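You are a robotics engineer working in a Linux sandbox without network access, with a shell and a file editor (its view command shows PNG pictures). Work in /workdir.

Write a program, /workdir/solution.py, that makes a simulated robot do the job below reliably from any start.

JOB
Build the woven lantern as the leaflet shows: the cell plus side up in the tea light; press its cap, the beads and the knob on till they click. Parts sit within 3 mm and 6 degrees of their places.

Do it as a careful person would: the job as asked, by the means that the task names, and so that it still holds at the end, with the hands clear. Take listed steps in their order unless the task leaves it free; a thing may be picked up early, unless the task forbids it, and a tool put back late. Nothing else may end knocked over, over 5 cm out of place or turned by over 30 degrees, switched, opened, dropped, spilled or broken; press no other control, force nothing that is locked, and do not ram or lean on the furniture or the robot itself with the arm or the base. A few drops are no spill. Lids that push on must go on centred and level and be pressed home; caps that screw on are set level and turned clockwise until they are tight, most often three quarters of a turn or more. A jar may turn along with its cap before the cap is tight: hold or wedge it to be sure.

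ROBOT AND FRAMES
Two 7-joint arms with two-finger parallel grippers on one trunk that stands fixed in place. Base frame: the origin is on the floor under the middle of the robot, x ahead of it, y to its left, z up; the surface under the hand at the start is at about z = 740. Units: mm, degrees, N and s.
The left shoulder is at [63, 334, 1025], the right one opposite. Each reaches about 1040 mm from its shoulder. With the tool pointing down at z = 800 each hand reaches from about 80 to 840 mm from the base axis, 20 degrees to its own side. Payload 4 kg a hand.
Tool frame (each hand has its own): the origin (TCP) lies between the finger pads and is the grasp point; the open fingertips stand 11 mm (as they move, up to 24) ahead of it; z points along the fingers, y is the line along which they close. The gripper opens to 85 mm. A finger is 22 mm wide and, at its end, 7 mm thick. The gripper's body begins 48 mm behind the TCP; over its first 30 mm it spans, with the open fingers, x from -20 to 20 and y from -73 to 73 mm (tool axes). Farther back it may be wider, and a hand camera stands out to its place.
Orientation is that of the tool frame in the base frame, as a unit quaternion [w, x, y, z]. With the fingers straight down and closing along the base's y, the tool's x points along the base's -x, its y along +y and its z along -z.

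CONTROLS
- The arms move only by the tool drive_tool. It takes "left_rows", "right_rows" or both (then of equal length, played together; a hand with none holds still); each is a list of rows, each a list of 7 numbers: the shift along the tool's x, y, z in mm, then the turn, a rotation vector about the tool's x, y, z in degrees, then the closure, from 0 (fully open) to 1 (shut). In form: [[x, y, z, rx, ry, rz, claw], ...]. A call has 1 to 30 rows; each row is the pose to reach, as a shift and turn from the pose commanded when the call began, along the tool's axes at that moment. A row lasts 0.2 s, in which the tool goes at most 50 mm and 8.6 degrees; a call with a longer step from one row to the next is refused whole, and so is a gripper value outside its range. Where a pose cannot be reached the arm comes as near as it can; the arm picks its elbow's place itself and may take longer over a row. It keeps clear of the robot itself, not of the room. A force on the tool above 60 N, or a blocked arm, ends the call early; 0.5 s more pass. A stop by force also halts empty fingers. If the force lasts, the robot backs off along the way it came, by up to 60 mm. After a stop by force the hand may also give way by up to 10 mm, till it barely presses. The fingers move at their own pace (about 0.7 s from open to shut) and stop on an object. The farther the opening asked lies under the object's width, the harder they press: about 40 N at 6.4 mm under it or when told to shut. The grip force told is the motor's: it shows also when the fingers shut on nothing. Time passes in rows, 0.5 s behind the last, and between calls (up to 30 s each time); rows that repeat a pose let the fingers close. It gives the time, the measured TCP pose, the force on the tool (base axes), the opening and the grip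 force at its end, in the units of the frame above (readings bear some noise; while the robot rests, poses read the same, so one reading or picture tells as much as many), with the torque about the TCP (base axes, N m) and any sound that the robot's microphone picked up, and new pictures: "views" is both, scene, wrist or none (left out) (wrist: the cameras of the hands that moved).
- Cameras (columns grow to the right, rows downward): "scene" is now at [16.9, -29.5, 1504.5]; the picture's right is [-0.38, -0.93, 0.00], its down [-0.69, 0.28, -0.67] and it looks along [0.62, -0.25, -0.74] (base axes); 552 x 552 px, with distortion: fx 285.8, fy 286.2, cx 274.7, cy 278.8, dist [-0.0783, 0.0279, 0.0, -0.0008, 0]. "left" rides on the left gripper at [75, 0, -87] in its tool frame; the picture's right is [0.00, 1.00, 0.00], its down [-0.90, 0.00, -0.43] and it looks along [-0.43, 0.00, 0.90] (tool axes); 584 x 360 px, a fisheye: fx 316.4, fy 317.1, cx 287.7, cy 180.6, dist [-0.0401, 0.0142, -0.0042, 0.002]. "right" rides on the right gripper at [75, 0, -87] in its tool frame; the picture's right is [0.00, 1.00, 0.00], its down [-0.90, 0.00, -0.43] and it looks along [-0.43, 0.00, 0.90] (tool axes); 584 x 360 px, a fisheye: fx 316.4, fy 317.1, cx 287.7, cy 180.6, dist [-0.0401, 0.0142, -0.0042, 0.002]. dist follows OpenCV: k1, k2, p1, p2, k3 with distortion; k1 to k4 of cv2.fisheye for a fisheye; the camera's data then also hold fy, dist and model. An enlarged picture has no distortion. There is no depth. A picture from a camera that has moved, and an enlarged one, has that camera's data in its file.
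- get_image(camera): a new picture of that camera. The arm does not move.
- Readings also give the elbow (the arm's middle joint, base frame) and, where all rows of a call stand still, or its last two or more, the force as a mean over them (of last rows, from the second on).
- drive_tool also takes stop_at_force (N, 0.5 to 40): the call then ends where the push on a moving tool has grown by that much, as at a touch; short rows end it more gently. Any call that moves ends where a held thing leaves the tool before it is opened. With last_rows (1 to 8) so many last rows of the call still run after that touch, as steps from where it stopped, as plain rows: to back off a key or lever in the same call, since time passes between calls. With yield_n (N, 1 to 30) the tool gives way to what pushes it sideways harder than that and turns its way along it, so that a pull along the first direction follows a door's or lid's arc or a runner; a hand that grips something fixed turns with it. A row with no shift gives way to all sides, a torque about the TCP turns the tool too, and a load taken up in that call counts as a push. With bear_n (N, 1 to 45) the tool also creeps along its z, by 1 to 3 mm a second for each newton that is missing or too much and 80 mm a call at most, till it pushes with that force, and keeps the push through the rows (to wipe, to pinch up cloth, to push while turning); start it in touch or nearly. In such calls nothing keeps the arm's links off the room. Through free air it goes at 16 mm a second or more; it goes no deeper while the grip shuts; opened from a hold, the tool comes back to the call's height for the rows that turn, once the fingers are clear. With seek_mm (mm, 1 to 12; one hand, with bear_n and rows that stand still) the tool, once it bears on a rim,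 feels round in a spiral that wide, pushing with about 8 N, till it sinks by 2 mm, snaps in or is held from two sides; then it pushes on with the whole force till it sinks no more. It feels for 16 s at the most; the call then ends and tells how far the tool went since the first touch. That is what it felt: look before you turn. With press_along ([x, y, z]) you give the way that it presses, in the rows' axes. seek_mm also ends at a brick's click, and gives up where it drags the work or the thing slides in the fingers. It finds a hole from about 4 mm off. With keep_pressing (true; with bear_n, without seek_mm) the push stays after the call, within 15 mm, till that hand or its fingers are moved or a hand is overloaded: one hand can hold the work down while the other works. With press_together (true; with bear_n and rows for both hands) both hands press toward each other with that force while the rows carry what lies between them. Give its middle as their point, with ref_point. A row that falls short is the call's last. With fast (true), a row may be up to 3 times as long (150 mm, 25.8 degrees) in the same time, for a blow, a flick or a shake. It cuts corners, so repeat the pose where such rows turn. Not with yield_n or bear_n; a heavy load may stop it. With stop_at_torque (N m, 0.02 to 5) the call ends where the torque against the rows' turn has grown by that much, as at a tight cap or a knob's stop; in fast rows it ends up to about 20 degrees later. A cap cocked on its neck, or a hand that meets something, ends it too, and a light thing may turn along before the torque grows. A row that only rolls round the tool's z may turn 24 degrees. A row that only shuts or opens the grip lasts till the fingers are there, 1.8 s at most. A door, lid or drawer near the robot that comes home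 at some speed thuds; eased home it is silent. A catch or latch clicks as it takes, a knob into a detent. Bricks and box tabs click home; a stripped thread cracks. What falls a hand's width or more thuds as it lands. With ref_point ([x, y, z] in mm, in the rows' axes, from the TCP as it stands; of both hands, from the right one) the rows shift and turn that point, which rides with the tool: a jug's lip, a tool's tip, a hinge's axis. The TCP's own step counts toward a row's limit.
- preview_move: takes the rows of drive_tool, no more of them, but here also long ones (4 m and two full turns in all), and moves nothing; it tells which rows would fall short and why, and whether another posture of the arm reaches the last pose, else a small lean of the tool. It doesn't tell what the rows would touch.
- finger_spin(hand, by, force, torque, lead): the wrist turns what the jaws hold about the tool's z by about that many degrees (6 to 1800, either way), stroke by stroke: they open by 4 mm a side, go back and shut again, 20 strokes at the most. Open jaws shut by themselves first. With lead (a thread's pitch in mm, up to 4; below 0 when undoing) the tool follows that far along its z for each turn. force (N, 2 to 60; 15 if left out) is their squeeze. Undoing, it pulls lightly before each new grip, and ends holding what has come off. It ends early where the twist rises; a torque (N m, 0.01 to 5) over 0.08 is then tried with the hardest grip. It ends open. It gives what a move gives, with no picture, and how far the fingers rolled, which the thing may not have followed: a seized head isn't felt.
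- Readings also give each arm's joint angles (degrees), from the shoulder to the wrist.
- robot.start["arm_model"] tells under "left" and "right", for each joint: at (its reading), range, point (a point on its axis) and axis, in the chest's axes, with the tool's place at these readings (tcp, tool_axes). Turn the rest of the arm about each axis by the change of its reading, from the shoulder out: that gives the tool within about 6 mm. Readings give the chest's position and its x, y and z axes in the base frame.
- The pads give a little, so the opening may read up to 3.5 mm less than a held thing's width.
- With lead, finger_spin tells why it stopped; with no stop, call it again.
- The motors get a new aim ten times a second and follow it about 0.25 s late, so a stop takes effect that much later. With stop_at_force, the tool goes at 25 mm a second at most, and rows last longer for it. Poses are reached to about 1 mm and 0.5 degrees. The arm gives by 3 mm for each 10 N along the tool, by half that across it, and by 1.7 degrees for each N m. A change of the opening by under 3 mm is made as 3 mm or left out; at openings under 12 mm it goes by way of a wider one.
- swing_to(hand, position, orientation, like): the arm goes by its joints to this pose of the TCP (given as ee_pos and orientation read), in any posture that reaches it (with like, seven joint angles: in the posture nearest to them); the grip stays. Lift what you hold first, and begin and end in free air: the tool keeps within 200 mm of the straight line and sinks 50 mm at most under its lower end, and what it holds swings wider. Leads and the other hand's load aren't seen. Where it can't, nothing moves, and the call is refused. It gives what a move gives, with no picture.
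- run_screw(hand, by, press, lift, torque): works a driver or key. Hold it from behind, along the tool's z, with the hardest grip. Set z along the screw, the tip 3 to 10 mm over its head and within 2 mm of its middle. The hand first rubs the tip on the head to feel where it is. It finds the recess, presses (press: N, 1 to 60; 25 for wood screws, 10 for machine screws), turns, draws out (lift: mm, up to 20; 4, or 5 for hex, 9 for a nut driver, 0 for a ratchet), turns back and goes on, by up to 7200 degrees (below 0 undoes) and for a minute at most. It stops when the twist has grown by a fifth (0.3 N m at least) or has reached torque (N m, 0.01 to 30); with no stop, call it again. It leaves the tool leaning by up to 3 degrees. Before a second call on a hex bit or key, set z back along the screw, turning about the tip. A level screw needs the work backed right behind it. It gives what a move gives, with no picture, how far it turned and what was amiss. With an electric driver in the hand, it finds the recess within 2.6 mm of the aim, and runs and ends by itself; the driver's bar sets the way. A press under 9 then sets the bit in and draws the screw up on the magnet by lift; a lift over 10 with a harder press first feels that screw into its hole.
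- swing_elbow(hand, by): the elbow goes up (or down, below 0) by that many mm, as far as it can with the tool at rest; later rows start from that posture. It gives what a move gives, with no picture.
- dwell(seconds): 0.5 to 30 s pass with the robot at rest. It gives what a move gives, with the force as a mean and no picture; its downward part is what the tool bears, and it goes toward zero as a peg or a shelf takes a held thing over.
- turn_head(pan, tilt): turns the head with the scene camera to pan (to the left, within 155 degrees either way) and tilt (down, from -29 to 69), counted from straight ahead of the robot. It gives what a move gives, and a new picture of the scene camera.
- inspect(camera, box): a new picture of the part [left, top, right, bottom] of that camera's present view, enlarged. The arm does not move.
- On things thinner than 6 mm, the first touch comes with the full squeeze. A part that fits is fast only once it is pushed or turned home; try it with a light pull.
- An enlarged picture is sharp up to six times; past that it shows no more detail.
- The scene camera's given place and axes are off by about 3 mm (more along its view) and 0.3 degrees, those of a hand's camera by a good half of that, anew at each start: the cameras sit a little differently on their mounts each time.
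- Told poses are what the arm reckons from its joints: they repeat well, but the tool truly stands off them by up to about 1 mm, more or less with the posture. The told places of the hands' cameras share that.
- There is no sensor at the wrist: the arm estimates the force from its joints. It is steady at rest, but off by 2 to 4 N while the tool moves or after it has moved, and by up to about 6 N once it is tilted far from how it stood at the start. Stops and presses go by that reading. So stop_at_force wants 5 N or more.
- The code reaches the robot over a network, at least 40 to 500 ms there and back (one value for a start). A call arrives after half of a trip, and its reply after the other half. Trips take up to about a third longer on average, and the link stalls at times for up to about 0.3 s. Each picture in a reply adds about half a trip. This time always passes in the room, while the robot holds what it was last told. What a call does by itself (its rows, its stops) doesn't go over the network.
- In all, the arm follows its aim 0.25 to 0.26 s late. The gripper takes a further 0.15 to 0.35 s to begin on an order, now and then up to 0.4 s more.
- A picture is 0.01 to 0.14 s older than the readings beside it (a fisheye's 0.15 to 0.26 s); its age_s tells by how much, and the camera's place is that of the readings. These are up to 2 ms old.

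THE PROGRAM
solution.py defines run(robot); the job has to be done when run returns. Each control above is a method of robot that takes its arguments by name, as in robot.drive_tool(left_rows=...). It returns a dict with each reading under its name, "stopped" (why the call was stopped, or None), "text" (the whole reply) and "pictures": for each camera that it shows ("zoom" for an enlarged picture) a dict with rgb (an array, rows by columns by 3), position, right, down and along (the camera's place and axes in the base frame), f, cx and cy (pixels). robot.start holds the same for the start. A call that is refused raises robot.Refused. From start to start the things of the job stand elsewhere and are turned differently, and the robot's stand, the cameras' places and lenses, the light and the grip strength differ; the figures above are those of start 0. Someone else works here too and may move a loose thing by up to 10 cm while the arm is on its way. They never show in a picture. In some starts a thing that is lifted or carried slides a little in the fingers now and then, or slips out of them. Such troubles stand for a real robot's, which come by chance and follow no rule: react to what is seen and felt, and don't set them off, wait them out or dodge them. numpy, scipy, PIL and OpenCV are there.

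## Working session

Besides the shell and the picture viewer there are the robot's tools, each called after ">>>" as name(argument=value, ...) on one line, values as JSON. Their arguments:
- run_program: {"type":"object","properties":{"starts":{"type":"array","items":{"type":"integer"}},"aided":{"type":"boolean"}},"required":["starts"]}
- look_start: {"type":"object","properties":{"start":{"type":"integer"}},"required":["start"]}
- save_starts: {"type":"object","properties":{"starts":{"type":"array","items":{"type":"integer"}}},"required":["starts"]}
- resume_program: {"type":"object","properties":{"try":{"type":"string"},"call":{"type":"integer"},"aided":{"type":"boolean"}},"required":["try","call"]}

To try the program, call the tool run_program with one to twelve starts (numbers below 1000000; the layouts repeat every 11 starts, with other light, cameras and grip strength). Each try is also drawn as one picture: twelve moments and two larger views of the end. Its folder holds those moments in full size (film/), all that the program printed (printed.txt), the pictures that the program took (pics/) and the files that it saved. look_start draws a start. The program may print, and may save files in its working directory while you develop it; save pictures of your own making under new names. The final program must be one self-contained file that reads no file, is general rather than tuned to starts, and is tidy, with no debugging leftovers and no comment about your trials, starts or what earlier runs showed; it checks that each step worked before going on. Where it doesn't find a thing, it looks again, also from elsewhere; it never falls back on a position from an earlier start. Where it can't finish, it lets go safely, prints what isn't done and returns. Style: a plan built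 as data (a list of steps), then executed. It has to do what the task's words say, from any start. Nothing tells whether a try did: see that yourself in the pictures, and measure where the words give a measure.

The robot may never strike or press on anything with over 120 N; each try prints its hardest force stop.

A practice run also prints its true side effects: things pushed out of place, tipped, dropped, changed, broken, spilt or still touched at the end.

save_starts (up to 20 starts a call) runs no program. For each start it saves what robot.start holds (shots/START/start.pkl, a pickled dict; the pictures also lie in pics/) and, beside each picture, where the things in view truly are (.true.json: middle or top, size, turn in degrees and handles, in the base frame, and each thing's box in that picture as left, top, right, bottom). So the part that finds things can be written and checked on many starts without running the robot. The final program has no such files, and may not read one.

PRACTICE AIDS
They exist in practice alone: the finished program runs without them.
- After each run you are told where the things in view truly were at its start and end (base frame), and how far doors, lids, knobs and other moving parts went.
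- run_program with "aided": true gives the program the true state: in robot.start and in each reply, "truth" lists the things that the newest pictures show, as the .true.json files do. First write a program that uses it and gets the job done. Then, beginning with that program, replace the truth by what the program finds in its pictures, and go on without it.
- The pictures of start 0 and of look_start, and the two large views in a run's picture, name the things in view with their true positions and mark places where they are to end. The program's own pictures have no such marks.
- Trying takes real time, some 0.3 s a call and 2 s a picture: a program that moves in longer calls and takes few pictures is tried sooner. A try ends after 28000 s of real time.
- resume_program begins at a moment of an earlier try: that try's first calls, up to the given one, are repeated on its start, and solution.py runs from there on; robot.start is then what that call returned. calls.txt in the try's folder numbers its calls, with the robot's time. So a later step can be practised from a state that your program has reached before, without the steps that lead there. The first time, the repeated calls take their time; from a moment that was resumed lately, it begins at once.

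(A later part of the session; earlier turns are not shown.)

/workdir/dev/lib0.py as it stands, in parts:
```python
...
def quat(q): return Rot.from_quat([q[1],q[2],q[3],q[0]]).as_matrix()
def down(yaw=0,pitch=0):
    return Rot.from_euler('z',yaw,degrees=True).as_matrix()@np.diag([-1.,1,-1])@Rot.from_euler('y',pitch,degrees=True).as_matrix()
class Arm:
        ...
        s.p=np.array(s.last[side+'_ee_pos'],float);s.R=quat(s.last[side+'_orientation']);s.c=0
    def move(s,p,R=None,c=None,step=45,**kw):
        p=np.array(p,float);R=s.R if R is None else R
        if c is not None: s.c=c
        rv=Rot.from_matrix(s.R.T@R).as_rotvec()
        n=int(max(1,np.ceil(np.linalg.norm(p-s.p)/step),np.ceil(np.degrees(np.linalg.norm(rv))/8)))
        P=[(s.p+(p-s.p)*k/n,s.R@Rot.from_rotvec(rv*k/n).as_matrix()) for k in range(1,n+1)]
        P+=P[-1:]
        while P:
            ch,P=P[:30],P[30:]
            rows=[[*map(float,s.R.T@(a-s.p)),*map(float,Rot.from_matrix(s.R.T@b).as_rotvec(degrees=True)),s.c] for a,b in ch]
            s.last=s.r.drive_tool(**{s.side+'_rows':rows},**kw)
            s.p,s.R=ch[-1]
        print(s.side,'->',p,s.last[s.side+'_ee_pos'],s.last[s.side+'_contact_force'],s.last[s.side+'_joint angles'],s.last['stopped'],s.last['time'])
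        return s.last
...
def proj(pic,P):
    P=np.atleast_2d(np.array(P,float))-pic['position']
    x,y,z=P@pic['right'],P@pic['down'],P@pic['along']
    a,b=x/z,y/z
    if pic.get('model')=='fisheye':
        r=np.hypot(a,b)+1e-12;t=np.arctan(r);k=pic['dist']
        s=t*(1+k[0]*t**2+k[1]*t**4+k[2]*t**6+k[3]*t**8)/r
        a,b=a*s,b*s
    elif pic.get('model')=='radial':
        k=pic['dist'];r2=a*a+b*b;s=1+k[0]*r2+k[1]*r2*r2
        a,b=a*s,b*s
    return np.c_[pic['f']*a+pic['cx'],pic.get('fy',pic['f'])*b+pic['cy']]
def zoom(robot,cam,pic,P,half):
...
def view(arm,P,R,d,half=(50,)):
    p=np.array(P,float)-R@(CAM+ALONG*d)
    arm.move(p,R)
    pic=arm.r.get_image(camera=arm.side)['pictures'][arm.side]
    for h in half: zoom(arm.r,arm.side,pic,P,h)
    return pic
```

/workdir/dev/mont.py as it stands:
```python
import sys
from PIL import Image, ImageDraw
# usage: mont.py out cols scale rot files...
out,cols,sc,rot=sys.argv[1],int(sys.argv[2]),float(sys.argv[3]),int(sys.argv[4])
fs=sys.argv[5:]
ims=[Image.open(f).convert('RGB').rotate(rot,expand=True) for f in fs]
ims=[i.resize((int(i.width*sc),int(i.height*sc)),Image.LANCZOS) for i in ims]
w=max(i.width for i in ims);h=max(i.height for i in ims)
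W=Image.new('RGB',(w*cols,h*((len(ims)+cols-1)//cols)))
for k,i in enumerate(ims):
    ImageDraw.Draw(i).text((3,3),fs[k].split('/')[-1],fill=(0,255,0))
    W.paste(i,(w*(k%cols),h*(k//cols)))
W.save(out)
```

View /tmp/m.png

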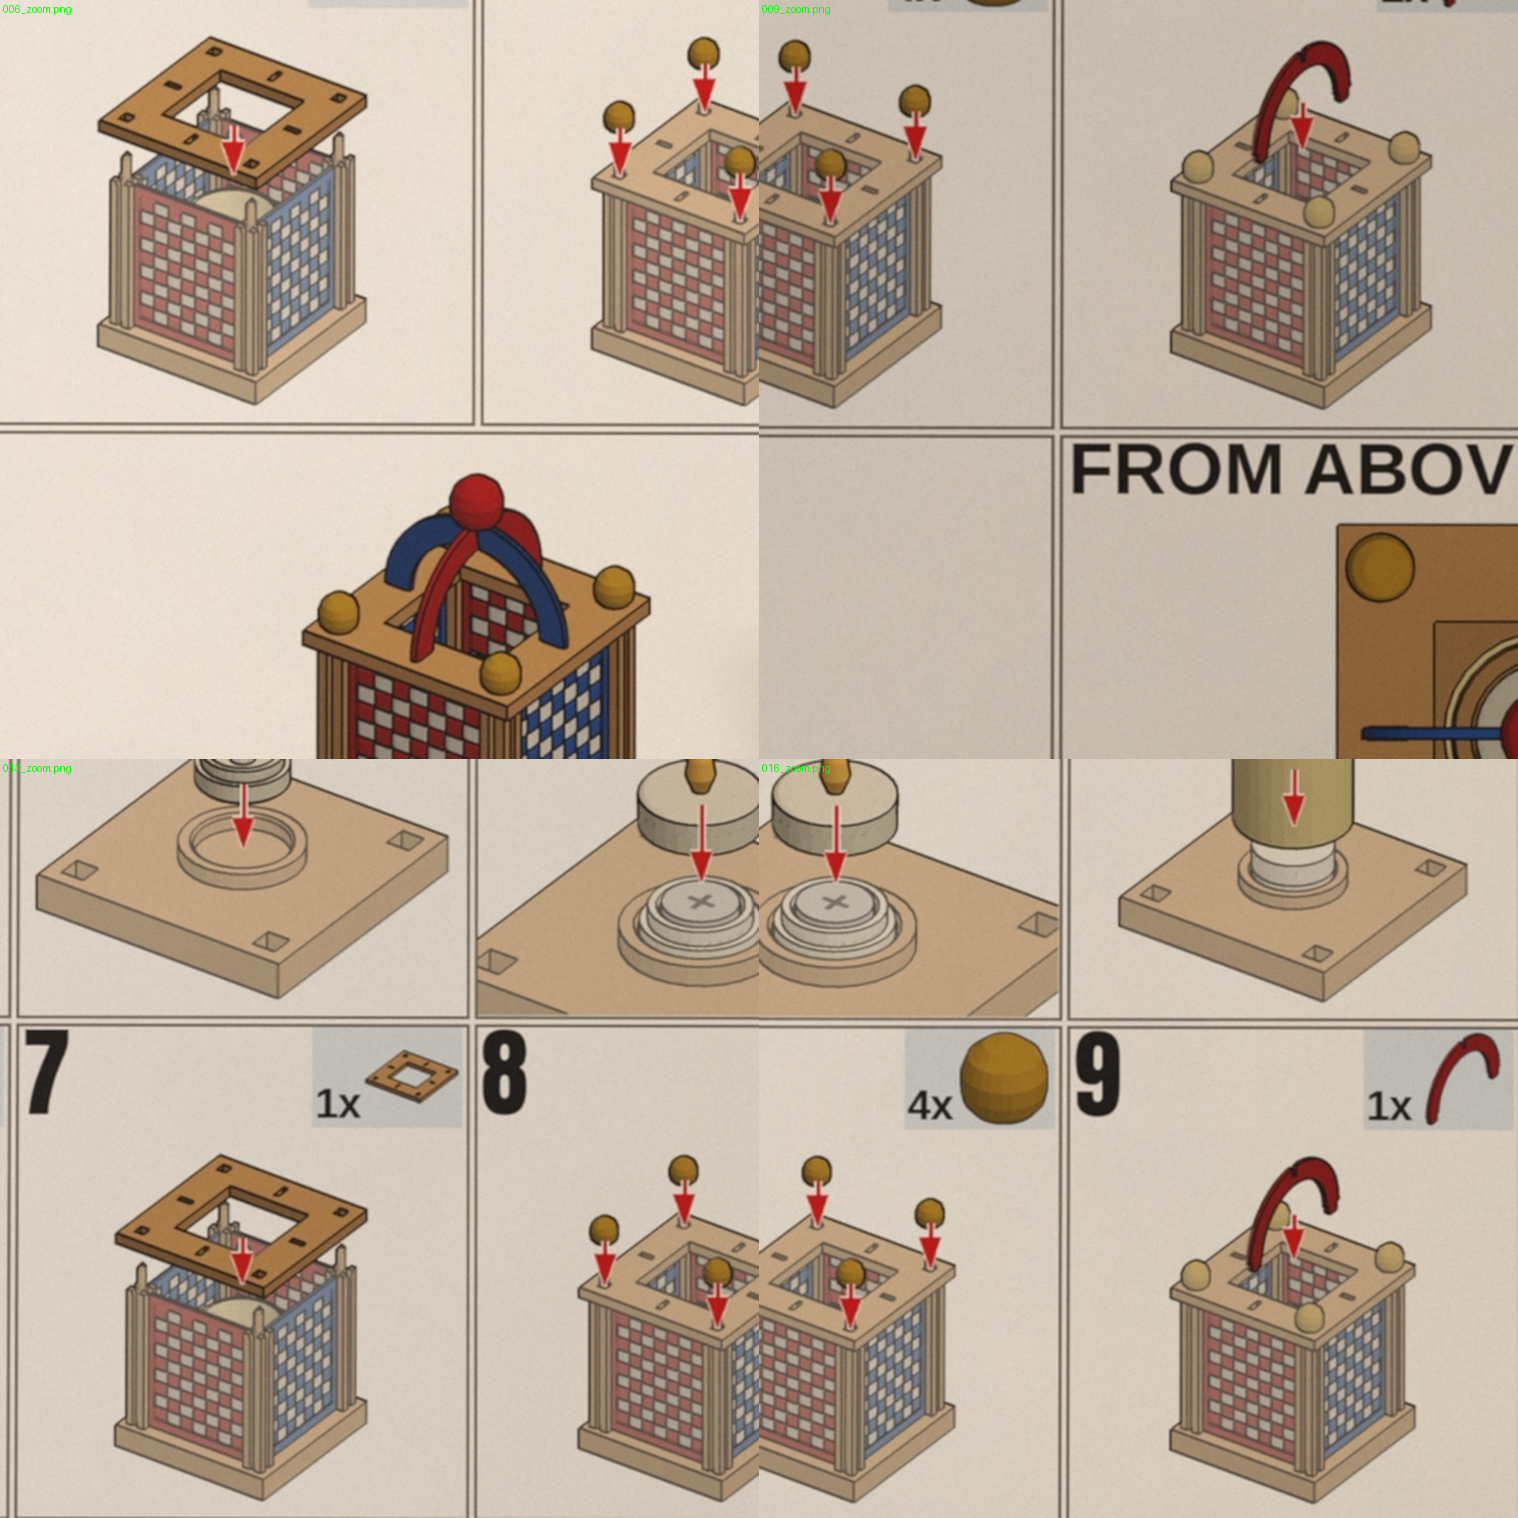

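View /tmp/m2.png

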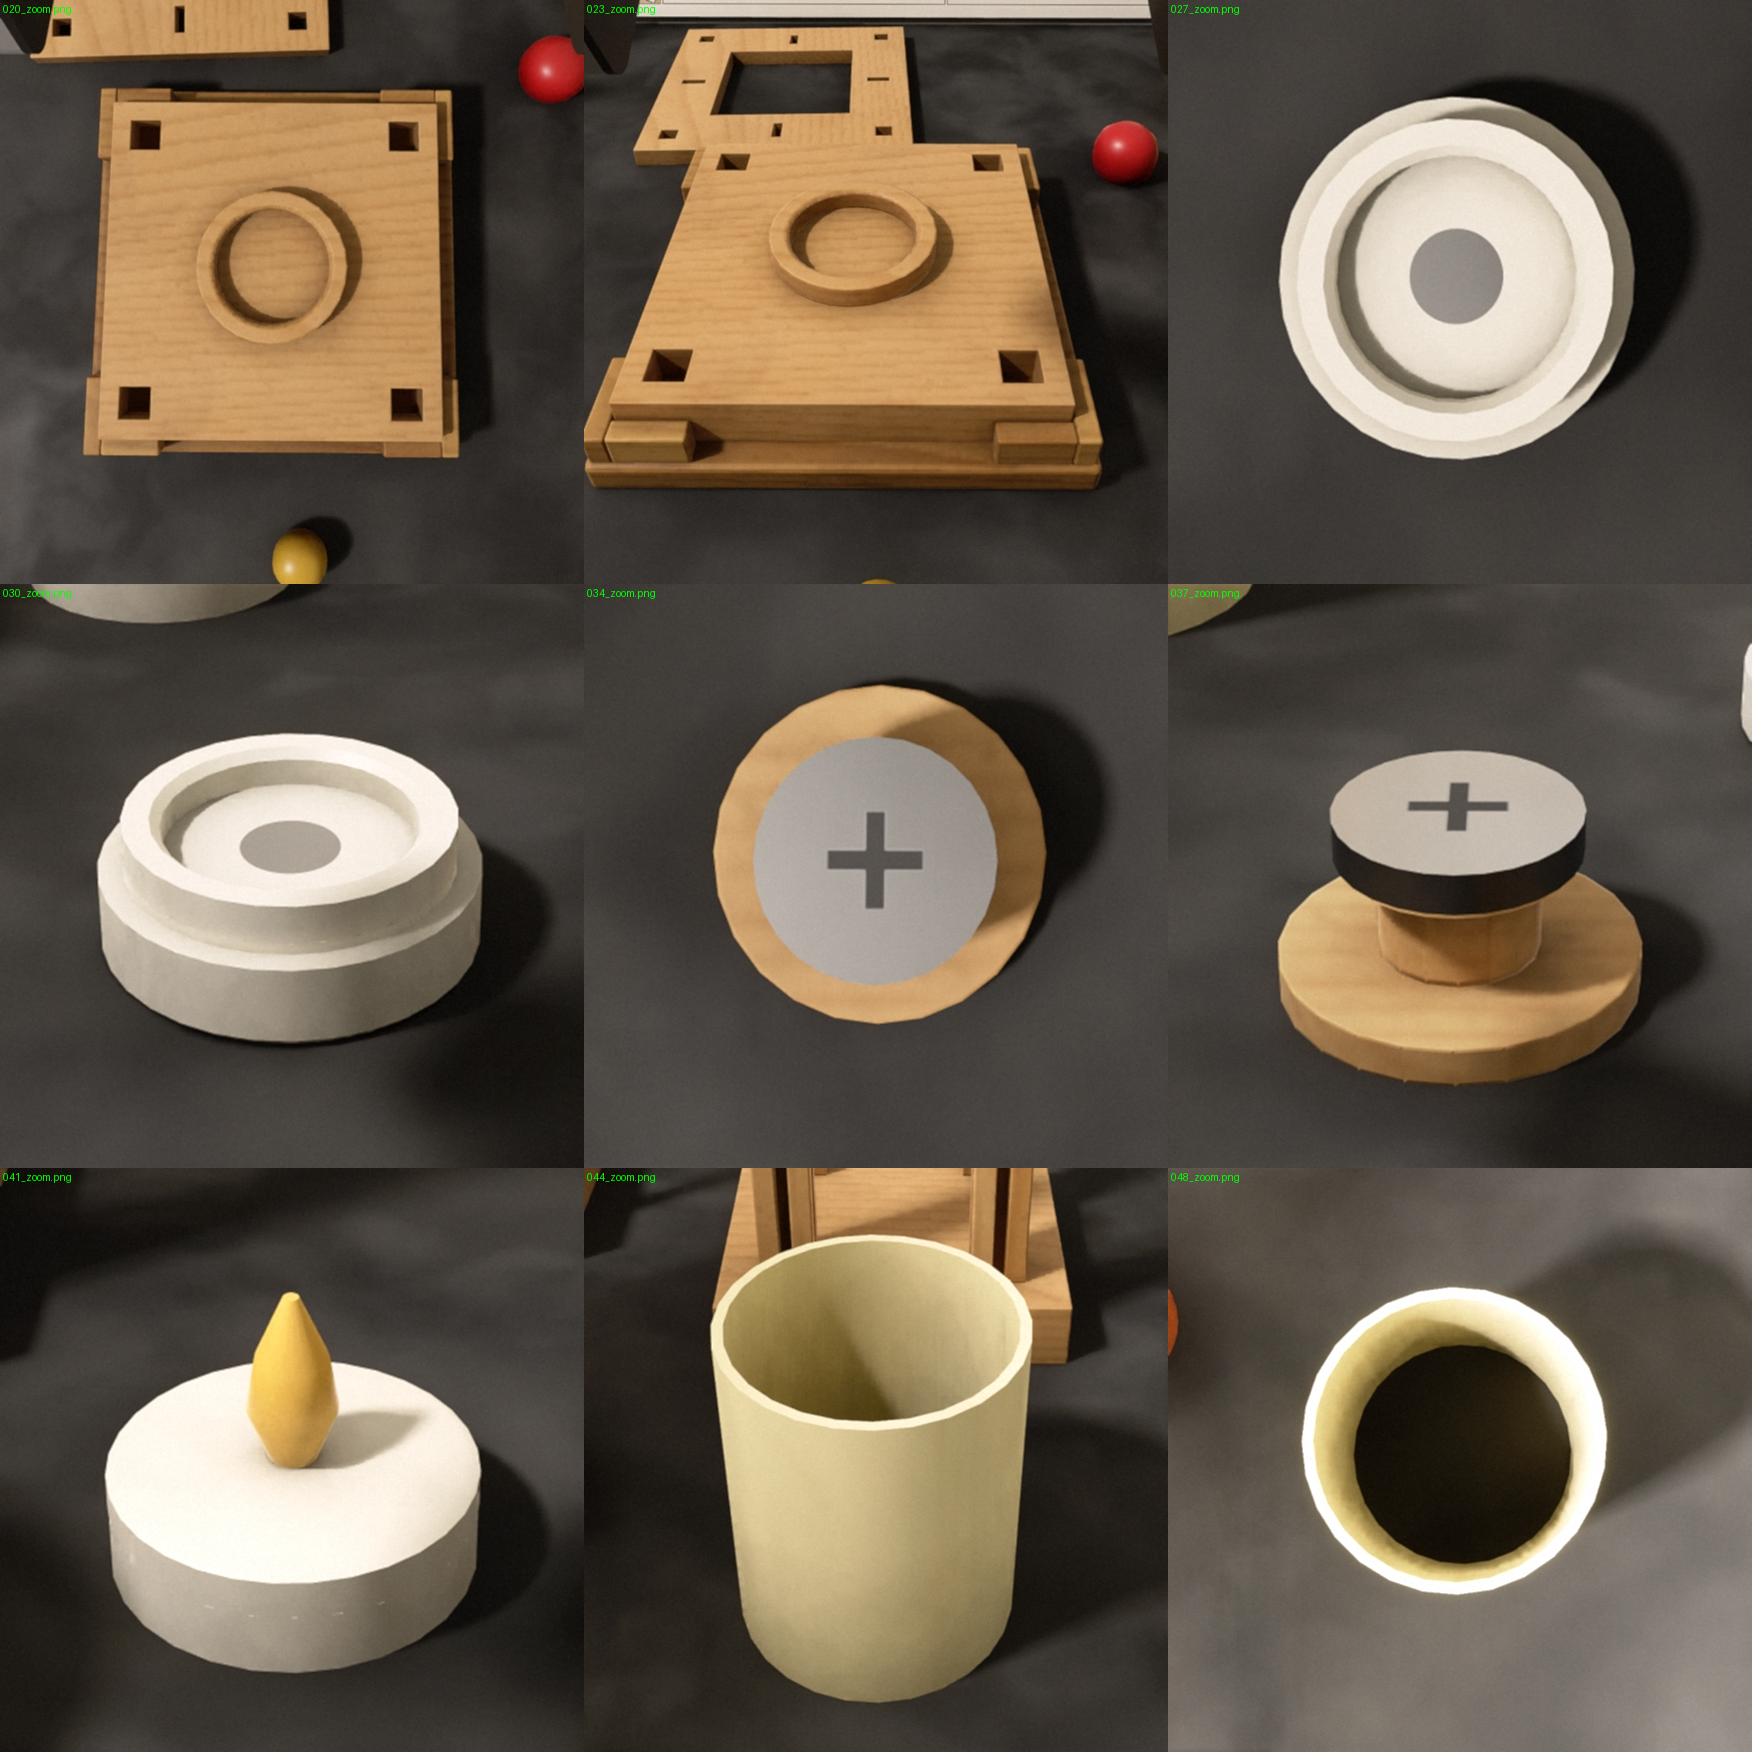

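View /tmp/m3.png

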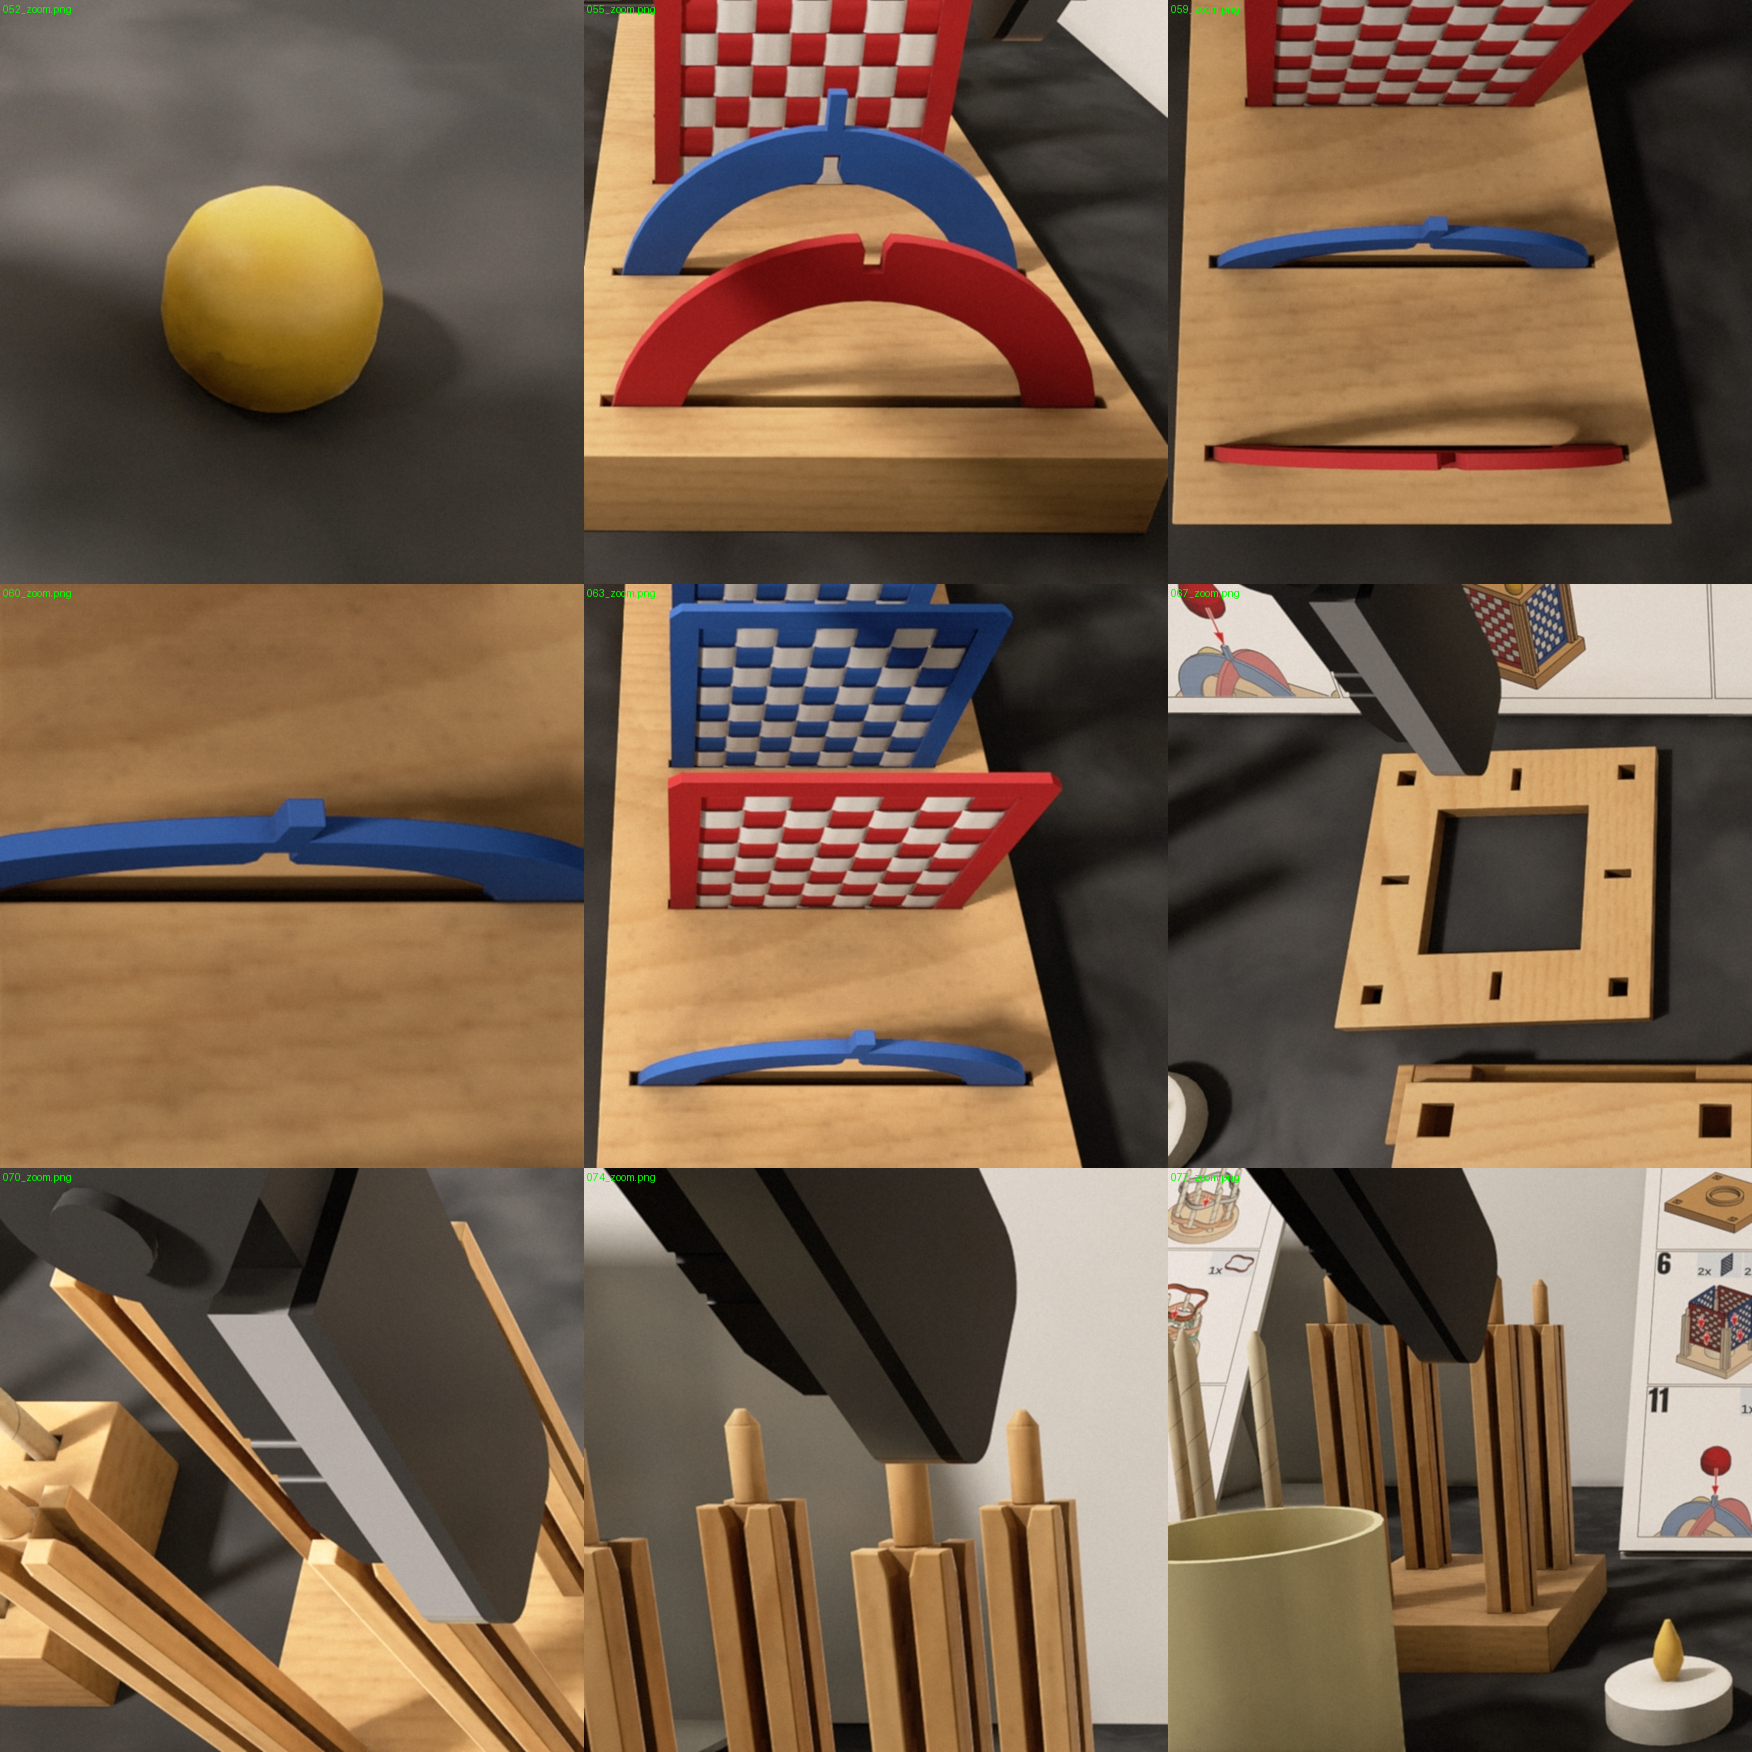

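```bash
cd /workdir; cat > dev/off.py <<'E'
import json,numpy as np,cv2
from PIL import Image
def load(path):
    path=path.replace('.png','')
    d=json.load(open(path+'.json'))
    for k in('position','right','down','along'): d[k]=np.array(d[k])
    d['rgb']=np.array(Image.open(path+'.png').convert('RGB'))
    return d
from lib0 import proj
def ray(pic,u,v):
    return pic['along']+pic['right']*(u-pic['cx'])/pic['f']+pic['down']*(v-pic['cy'])/pic['f']
def onplane(pic,u,v,ax,val):
    r=ray(pic,u,v);return pic['position']+r*(val-pic['position'][ax])/r[ax]
def tri(obs):
    A=np.zeros((3,3));b=np.zeros(3)
    for pic,u,v in obs:
        r=ray(pic,u,v);r/=np.linalg.norm(r);M=np.eye(3)-np.outer(r,r);A+=M;b+=M@pic['position']
    return np.linalg.solve(A,b)
def rect(pic,o,ex,ey,hx,hy,s,grid=10):
    """picture of the plane through o; ex right, ey up"""
    o,ex,ey=map(lambda a:np.array(a,float),(o,ex,ey))
    a,b=np.meshgrid(np.arange(-hx*s,hx*s+1)/s,-np.arange(-hy*s,hy*s+1)/s)
    uv=proj(pic,o+a.reshape(-1,1)*ex+b.reshape(-1,1)*ey).reshape(*a.shape,2).astype('f4')
    im=cv2.remap(pic['rgb'],uv[...,0],uv[...,1],cv2.INTER_CUBIC)
    ov=im.copy()
    if grid:
        for g in np.arange(-(hx//grid)*grid,hx+.1,grid): cv2.line(ov,(int((g+hx)*s),0),(int((g+hx)*s),9999),(0,255,255),1)
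        for g in np.arange(-(hy//grid)*grid,hy+.1,grid): cv2.line(ov,(0,int((hy-g)*s)),(9999,int((hy-g)*s)),(0,255,255),1)
        im=cv2.addWeighted(im,.7,ov,.3,0)
        for g in np.arange(-(hx//grid)*grid,hx+.1,grid): cv2.putText(im,'%g'%g,(int((g+hx)*s),12),0,.4,(0,255,0))
        for g in np.arange(-(hy//grid)*grid,hy+.1,grid): cv2.putText(im,'%g'%g,(0,int((hy-g)*s)),0,.4,(0,255,0))
    return im
def save(ims,cols,out='/tmp/m.png'):
    h=max(i.shape[0] for i in ims);w=max(i.shape[1] for i in ims)
    W=np.zeros((h*((len(ims)+cols-1)//cols),w*cols,3),'u1')
    for k,i in enumerate(ims): W[h*(k//cols):h*(k//cols)+i.shape[0],w*(k%cols):w*(k%cols)+i.shape[1]]=i
    Image.fromarray(W).save(out)
E
cd dev; cat > /tmp/a.py <<'E'
import sys;sys.path.insert(0,'/workdir/dev')
from off import *
np.set_printoptions(precision=2,suppress=True)
P=lambda n:load(f'/workdir/runs/003_start0/pics/{n:03d}_zoom')
def q(n,x,y): return (P(n),583-x%584,583-y%584)
for a,b in [((114,101),(707,144)),((436,102),(1016,144)),((101,440),(610,405)),((443,441),(1073,405)),((119,387),(655,350)),((150,418),(684,381)),((391,389),(999,351)),((423,420),(1044,383)),((197,266),(769,237)),((347,266),(936,237))]:
    print(tri([q(20,*a),q(23,*b)]))
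print('frame',tri([q(67,1335,1027),q(23,634,151)]),tri([q(67,1656,747),q(23,904,27)]),tri([q(67,1383,754),q(23,689,30)]))
print('rack',tri([q(59,1671,523),q(55,1175-8,458)]),tri([q(59,1205,460),q(55,600,406)]),tri([q(59,1629,460),q(55,1107,408)]),tri([q(59,1437,222),q(55,837,91)]))
print('post',tri([q(74,1021,1410),q(77,1540,1280)]))
E
python3 /tmp/a.py
```

```text
[ 683.88 -358.37  764.13]
[ 684.15 -475.16  764.37]
[ 566.48 -359.44  765.1 ]
[ 566.94 -474.81  765.09]
[ 583.94 -365.33  765.1 ]
[ 573.78 -375.93  765.17]
[ 583.78 -457.78  765.29]
[ 573.65 -468.42  764.99]
[ 624.89 -390.94  769.37]
[ 625.21 -442.53  769.31]
frame [ 704.63 -320.29  746.77] [ 824.53 -432.86  746.83] [ 821.   -316.15  746.44]
rack [ 509.77 -686.72  760.35] [ 523.12 -574.29  760.59] [ 522.96 -679.94  760.55] [ 571.36 -627.04  810.84]
post [ 775.92 -192.99  876.67]
```

```bash
cd /workdir; python3 - <<'E'
s=open('dev/lib0.py').read()
s=s.replace("            s.p,s.R=ch[-1]\n","            s.sync(s.last)\n")
s=s.replace("    def move(s","    def sync(s,r):\n        s.last=r;s.p=np.array(r[s.side+'_ee_pos'],float);s.R=quat(r[s.side+'_orientation'])\n    def move(s")
s=s.replace("s.last['stopped'],s.last['time'])","s.last['stopped'],s.last['time'],'w',s.last[s.side+'_width'],s.last[s.side+'_gripper_force'],'dR',Rot.from_matrix(s.R@R.T).as_rotvec(degrees=True).round(2))")
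s=s.replace("print(s.side,'->',p,","print(s.side,'->',p.round(1),")
open('dev/lib0.py','w').write(s)
E
cat dev/lib0.py > solution.py; cat >> solution.py <<'E'
def run(robot):
    L=Arm(robot,'left');R=Arm(robot,'right')
    L.move([450,200,1080])
    R.move([500,-420,1020],down(90))
    B=np.array([625,-417,764.])
    for yaw,pitch,d in ((90,0,240),(180,0,240),(270,0,240),(180,25,240),(180,-15,240)):
        view(R,B,down(yaw,pitch),d,(110,))
    for k in range(4): R.move([625,-417,850],down(180))
    for d in ([.3,0,0],[0,.3,0],[0,0,.3],[-.3,-.3,-.3],[1,1,0]): R.move(R.p+d,R.R)
    # side view with left
    L.move([430,0,1000],down(-30,0))
    L.move([450,-150,950],down(-57,-45))
    for c in (0,.25,.5,.75,.9,1):
        R.move(R.p,R.R,c=c)
        robot.dwell(seconds=.5)
        pic=robot.get_image(camera='left')['pictures']['left']
        zoom(robot,'left',pic,R.p+[0,0,15],75)
        robot.inspect(camera='right',box=[150,100,430,360])
    pic=robot.get_image(camera='scene')['pictures']['scene']
    zoom(robot,'scene',pic,[625,-417,830],46)
    R.move([625,-417,795],down(180))
    r=robot.drive_tool(right_rows=[[0,0,k,0,0,0,1] for k in range(1,16)],stop_at_force=6);print(r['text']);print(r.keys())
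    r=robot.dwell(seconds=.5);print(r['right_ee_pos'],r['right_contact_force'])
    for k in range(4):
        r=robot.drive_tool(right_rows=[[0,0,1,0,0,0,1]]*3);print(r['right_ee_pos'],r['right_contact_force'])
    for k in range(7):
        r=robot.drive_tool(right_rows=[[0,0,-1,0,0,0,1]]*3);print(r['right_ee_pos'],r['right_contact_force'])
E
```

```text
(no output)
```

>>> run_program(starts=[0])

```text
start 0: the program ran to its end; ended at 77 s after 74 calls; force stops 0; side effects: none; picture: runs/004_start0/film.png
truly, at the start (base frame, mm): tea light body middle [575.0, -280.0, 747.0], turned -9.0 degrees; coin cell middle [520.0, -227.0, 756.0], turned -90.0 degrees; paper shade middle [625.0, -165.0, 775.0], turned -63.0 degrees; grooved post middle [718.0, -140.0, 812.0], turned -90.0 degrees; grooved post middle [772.0, -140.0, 812.0], turned -90.0 degrees; grooved post middle [718.0, -194.0, 812.0], turned -90.0 degrees; grooved post middle [772.0, -194.0, 812.0], turned -90.0 degrees; red woven panel middle [617.0, -627.0, 795.0], turned -90.0 degrees; blue woven panel middle [663.0, -627.0, 795.0], turned -90.0 degrees; red woven panel middle [755.0, -627.0, 795.0], turned -90.0 degrees; blue woven panel middle [709.0, -627.0, 795.0], turned -90.0 degrees; top frame middle [764.0, -377.0, 744.0], turned 2.0 degrees; red card arch middle [525.0, -627.0, 774.0], turned -90.0 degrees; blue card arch middle [571.0, -627.0, 778.0], turned -90.0 degrees; flame cap middle [670.0, -258.0, 755.0], turned -49.0 degrees; gold bead middle [463.0, -468.0, 749.0], turned -97.0 degrees
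truly, at the end (base frame, mm): tea light body middle [575.0, -280.0, 747.0], turned -9.0 degrees; coin cell middle [520.0, -227.0, 756.0], turned -90.0 degrees; paper shade middle [625.0, -165.0, 775.0], turned -63.0 degrees; grooved post middle [718.0, -140.0, 812.0], turned -90.0 degrees; grooved post middle [772.0, -140.0, 812.0], turned -90.0 degrees; grooved post middle [718.0, -194.0, 812.0], turned -90.0 degrees; grooved post middle [772.0, -194.0, 812.0], turned -90.0 degrees; red woven panel middle [617.0, -627.0, 795.0], turned -90.0 degrees; blue woven panel middle [663.0, -627.0, 795.0], turned -90.0 degrees; red woven panel middle [755.0, -627.0, 795.0], turned -90.0 degrees; blue woven panel middle [709.0, -627.0, 795.0], turned -90.0 degrees; top frame middle [764.0, -377.0, 744.0], turned 2.0 degrees; red card arch middle [525.0, -627.0, 774.0], turned -90.0 degrees; blue card arch middle [571.0, -627.0, 778.0], turned -90.0 degrees; flame cap middle [670.0, -258.0, 755.0], turned -49.0 degrees; gold bead middle [463.0, -468.0, 749.0], turned -97.0 degrees
nd cy of its own 1145.6 286.9 133.6 (584, 584, 3)
right -> [ 626.  -416.6  850.1] [626.0, -416.6, 850.1] [-0.6, -2.4, -0.9] [-11.4, 46.0, -4.8, 74.5, 3.9, 59.7, 5.9] None 55.5 w 0.0 31.9 dR [0. 0. 0.]
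zoom [ 626.  -416.6  865.1] 289 220 3.62 times; it has an f, cx and cy of its own 1145.6 286.9 133.6 (584, 584, 3)
zoom [625, -417, 830] 313 256 5.93 times; it has an f, cx and cy of its own 1695.2 45.9 412.1 (552, 552, 3)
right -> [ 625. -417.  795.] [625.1, -416.7, 794.9] [-0.1, -0.9, 1.0] [-11.2, 50.2, -4.4, 77.3, 4.2, 52.7, 5.7] None 59.1 w 0.0 31.9 dR [ 0.11 -0.   -0.23]
time: 61.7
left_ee_pos: [450.2, -149.3, 950.4]
left_orientation: [0.337, 0.44, 0.812, -0.182]
left_contact_force: [-0.8, 1.3, 0.1]
left_moment: [0.0, -0.11, -0.08]
left_width: 85.3
left_gripper_force: 0.0
left_joint angles: [38.7, 27.4, -11.9, 110.6, 33.0, -2.6, 156.3]
left_elbow: [214.0, 214.1, 1399.1]
right_ee_pos: [625.2, -416.8, 789.7]
right_orientation: [-0.001, 1.0, -0.002, 0.0]
right_contact_force: [0.5, -0.9, 1.4]
right_moment: [0.02, 0.05, 0.02]
right_width: 0.0
right_gripper_force: 31.6
right_joint angles: [-11.2, 50.6, -4.3, 77.5, 4.2, 52.0, 5.7]
right_elbow: [377.9, -399.0, 1292.2]
right joints allow a turn about the tool's z of: [220.0, -200.0]
chest position: [0.1, -0.1, 1024.9]
chest axes: [[1.0, 0.0, 0.0], [0.0, 1.0, 0.0], [0.0, 0.0, 1.0]]
head pan, tilt: [-22.0, 48.1]
stopped in row 10 (right hand): the force on the tool changed by as much as was asked; the commanded pose now lies on the row's line, as far along as the tool got
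dict_keys(['stopped', 'text', 'time', 'left_ee_pos', 'left_orientation', 'left_contact_force', 'left_moment', 'left_width', 'left_gripper_force', 'left_joint angles', 'left_elbow', 'right_ee_pos', 'right_orientation', 'right_contact_force', 'right_moment', 'right_width', 'right_gripper_force', 'right_joint angles', 'right_elbow', "right joints allow a turn about the tool's z of", 'chest position', 'chest axes', 'head pan, tilt', 'stopped in row 10 (right hand)', 'pictures'])
[625.2, -416.8, 789.7] [0.5, -1.0, 1.2]
[625.5, -416.8, 789.6] [0.9, -0.9, 3.7]
[625.5, -416.8, 789.6] [1.8, -1.4, 5.1]
[625.5, -416.8, 789.6] [1.3, -1.2, 6.7]
[625.5, -416.8, 789.6] [0.6, -1.3, 8.3]
[625.5, -416.8, 789.6] [1.2, -1.1, 6.7]
[625.5, -416.8, 789.6] [1.8, -1.3, 5.0]
[625.1, -416.7, 789.6] [0.8, -1.0, 4.0]
[624.9, -416.7, 789.6] [0.3, -1.0, 1.8]
[624.8, -416.7, 790.7] [0.5, -0.9, 0.8]
[625.1, -416.5, 792.0] [0.1, -0.9, 0.9]
[625.1, -416.5, 793.0] [-0.1, -1.2, 0.8]
```

```bash
cd /workdir; cat runs/004_start0/printed.txt | grep -v ^zoom | cut -c1-220;  cd runs/004_start0/pics; F=$(ls *zoom.png); echo $F; python3 /workdir/dev/mont.py /tmp/m.png 6 .5 180 $F
```

```text
left -> [ 450.  200. 1080.] [449.8, 200.6, 1080.0] [-0.6, -0.1, 0.2] [22.3, 13.5, 5.3, 84.6, -1.3, 81.8, 163.0] None 2.5 w 85.3 0.1 dR [ 0.   -0.11 -0.  ]
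right -> [ 500. -420. 1020.] [500.3, -420.3, 1019.7] [-0.2, -1.7, 1.6] [-2.9, 20.7, 12.5, 86.1, -4.4, 73.9, -74.2] None 5.7 w 85.3 0.0 dR [-0.08  0.24 -0.08]
right -> [ 625.  -445.7  893.5] [625.2, -444.9, 894.2] [-0.1, -1.6, -0.5] [-5.7, 43.3, 11.7, 71.0, -8.9, 66.3, -72.2] None 7.6 w 85.3 0.0 dR [ 0.08 -0.24 -0.08]
right -> [ 653.7 -417.   893.5] [653.4, -417.4, 893.3] [0.5, -0.7, -0.1] [-12.7, 47.2, -9.1, 63.6, 7.3, 69.8, 4.2] None 11.3 w 85.3 0.1 dR [-0.11  0.11  0.23]
right -> [ 625.  -388.3  893.5] [625.3, -387.9, 894.2] [-0.1, -1.7, 0.3] [-22.1, 46.3, -32.0, 72.1, 24.3, 67.9, 79.2] None 15.1 w 85.3 0.1 dR [ 0.08 -0.24 -0.08]
right -> [ 596.3 -417.   893.5] [596.2, -417.5, 893.8] [-0.5, -1.7, 1.8] [-20.4, 28.2, -11.1, 107.5, 0.6, 20.3, 11.3] None 18.9 w 85.3 0.1 dR [0.11 0.04 0.02]
right -> [ 686.2 -417.   881.6] [686.0, -416.4, 881.0] [-0.9, -1.7, -0.9] [-7.3, 71.2, -2.3, 15.5, 4.3, 108.4, 7.0] None 22.1 w 85.3 0.0 dR [-0.24  0.06 -0.08]
right -> [ 625. -417.  850.] [625.0, -417.8, 850.0] [-0.2, -1.8, 0.2] [-11.6, 45.9, -4.9, 74.5, 3.9, 59.8, 6.3] None 24.6 w 85.3 0.1 dR [0.11 0.11 0.11]
right -> [ 625. -417.  850.] [625.5, -416.8, 850.1] [-0.3, -1.6, 0.1] [-11.5, 46.0, -4.9, 74.3, 3.9, 60.0, 6.2] None 25.7 w 85.3 0.0 dR [0.11 0.23 0.11]
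right -> [ 625. -417.  850.] [624.6, -416.5, 849.9] [0.1, -2.0, 0.0] [-11.4, 45.6, -4.8, 75.3, 4.0, 59.0, 6.1] None 26.8 w 85.3 0.0 dR [-0.11 -0.34  0.11]
right -> [ 625. -417.  850.] [624.9, -416.7, 850.1] [0.4, -2.2, 0.0] [-11.5, 45.8, -4.8, 74.8, 3.9, 59.5, 5.9] None 27.9 w 85.3 0.1 dR [ 0.11 -0.   -0.23]
right -> [ 625.2 -416.7  850.1] [624.9, -416.7, 850.2] [0.3, -2.3, -0.1] [-11.4, 45.8, -4.8, 74.8, 3.9, 59.6, 5.9] None 29.0 w 85.3 0.1 dR [0. 0. 0.]
right -> [ 624.9 -416.4  850.2] [624.9, -416.7, 850.2] [0.2, -2.3, 0.0] [-11.4, 45.8, -4.8, 74.8, 3.9, 59.6, 5.9] None 30.1 w 85.3 0.2 dR [0. 0. 0.]
right -> [ 624.9 -416.7  850.5] [624.9, -416.7, 850.2] [0.2, -2.2, -0.1] [-11.4, 45.8, -4.8, 74.8, 3.9, 59.6, 5.9] None 31.1 w 85.3 0.1 dR [0. 0. 0.]
right -> [ 624.6 -417.   849.9] [624.9, -416.7, 850.2] [0.3, -2.3, -0.2] [-11.4, 45.8, -4.8, 74.8, 3.9, 59.6, 5.9] None 32.2 w 85.3 0.1 dR [0. 0. 0.]
right -> [ 625.9 -415.7  850.2] [626.0, -416.3, 850.1] [0.0, -2.3, -0.4] [-11.3, 46.0, -4.8, 74.5, 3.9, 59.7, 5.9] None 33.3 w 85.3 0.0 dR [0. 0. 0.]
left -> [ 430.    0. 1000.] [430.3, -1.5, 999.8] [0.9, 0.8, 0.8] [38.9, 27.9, -4.3, 78.3, 1.8, 74.0, 167.0] None 35.3 w 85.3 0.0 dR [-0.05  0.25 -0.13]
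left -> [ 450. -150.  950.] [450.0, -149.4, 950.6] [-0.8, 1.3, 0.1] [38.7, 27.4, -11.9, 110.6, 33.0, -2.6, 156.3] None 37.6 w 85.3 0.0 dR [-0.04 -0.23 -0.  ]
right -> [ 626.  -416.3  850.1] [626.0, -416.6, 850.1] [-0.6, -2.4, -1.0] [-11.4, 46.0, -4.8, 74.5, 3.9, 59.7, 5.9] None 38.7 w 85.3 0.0 dR [0. 0. 0.]
right -> [ 626.  -416.6  850.1] [626.0, -416.6, 850.1] [-0.4, -2.3, -1.1] [-11.4, 46.0, -4.8, 74.5, 3.9, 59.7, 5.9] None 42.1 w 64.4 0.1 dR [0. 0. 0.]
right -> [ 626.  -416.6  850.1] [626.0, -416.5, 850.1] [-0.5, -2.5, -1.0] [-11.4, 46.0, -4.8, 74.5, 3.9, 59.7, 5.9] None 45.5 w 42.0 0.1 dR [0. 0. 0.]
right -> [ 626.  -416.5  850.1] [626.0, -416.6, 850.1] [-0.5, -2.3, -0.9] [-11.4, 46.0, -4.8, 74.5, 3.9, 59.7, 5.9] None 48.9 w 21.1 0.0 dR [0. 0. 0.]
right -> [ 626.  -416.6  850.1] [626.0, -416.6, 850.1] [-0.5, -2.4, -0.9] [-11.4, 46.0, -4.8, 74.5, 3.9, 59.7, 5.9] None 52.3 w 8.4 0.2 dR [0. 0. 0.]
right -> [ 626.  -416.6  850.1] [626.0, -416.6, 850.1] [-0.6, -2.4, -0.9] [-11.4, 46.0, -4.8, 74.5, 3.9, 59.7, 5.9] None 55.5 w 0.0 31.9 dR [0. 0. 0.]
right -> [ 625. -417.  795.] [625.1, -416.7, 794.9] [-0.1, -0.9, 1.0] [-11.2, 50.2, -4.4, 77.3, 4.2, 52.7, 5.7] None 59.1 w 0.0 31.9 dR [ 0.11 -0.   -0.23]
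time: 61.7
left_ee_pos: [450.2, -149.3, 950.4]
left_orientation: [0.337, 0.44, 0.812, -0.182]
left_contact_force: [-0.8, 1.3, 0.1]
left_moment: [0.0, -0.11, -0.08]
left_width: 85.3
left_gripper_force: 0.0
left_joint angles: [38.7, 27.4, -11.9, 110.6, 33.0, -2.6, 156.3]
left_elbow: [214.0, 214.1, 1399.1]
right_ee_pos: [625.2, -416.8, 789.7]
right_orientation: [-0.001, 1.0, -0.002, 0.0]
right_contact_force: [0.5, -0.9, 1.4]
right_moment: [0.02, 0.05, 0.02]
right_width: 0.0
right_gripper_force: 31.6
right_joint angles: [-11.2, 50.6, -4.3, 77.5, 4.2, 52.0, 5.7]
right_elbow: [377.9, -399.0, 1292.2]
right joints allow a turn about the tool's z of: [220.0, -200.0]
chest position: [0.1, -0.1, 1024.9]
chest axes: [[1.0, 0.0, 0.0], [0.0, 1.0, 0.0], [0.0, 0.0, 1.0]]
head pan, tilt: [-22.0, 48.1]
stopped in row 10 (right hand): the force on the tool changed by as much as was asked; the commanded pose now lies on the row's line, as far along as the tool got
dict_keys(['stopped', 'text', 'time', 'left_ee_pos', 'left_orientation', 'left_contact_force', 'left_moment', 'left_width', 'left_gripper_force', 'left_joint angles', 'left_elbow', 'right_ee_pos', 'right_orientation', 'r
[625.2, -416.8, 789.7] [0.5, -1.0, 1.2]
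[625.5, -416.8, 789.6] [0.9, -0.9, 3.7]
[625.5, -416.8, 789.6] [1.8, -1.4, 5.1]
[625.5, -416.8, 789.6] [1.3, -1.2, 6.7]
[625.5, -416.8, 789.6] [0.6, -1.3, 8.3]
[625.5, -416.8, 789.6] [1.2, -1.1, 6.7]
[625.5, -416.8, 789.6] [1.8, -1.3, 5.0]
[625.1, -416.7, 789.6] [0.8, -1.0, 4.0]
[624.9, -416.7, 789.6] [0.3, -1.0, 1.8]
[624.8, -416.7, 790.7] [0.5, -0.9, 0.8]
[625.1, -416.5, 792.0] [0.1, -0.9, 0.9]
[625.1, -416.5, 793.0] [-0.1, -1.2, 0.8]
006_zoom.png 010_zoom.png 013_zoom.png 017_zoom.png 020_zoom.png 038_zoom.png 039_zoom.png 044_zoom.png 045_zoom.png 050_zoom.png 051_zoom.png 055_zoom.png 056_zoom.png 061_zoom.png 062_zoom.png 066_zoom.png 067_zoom.png 069_zoom.png
```

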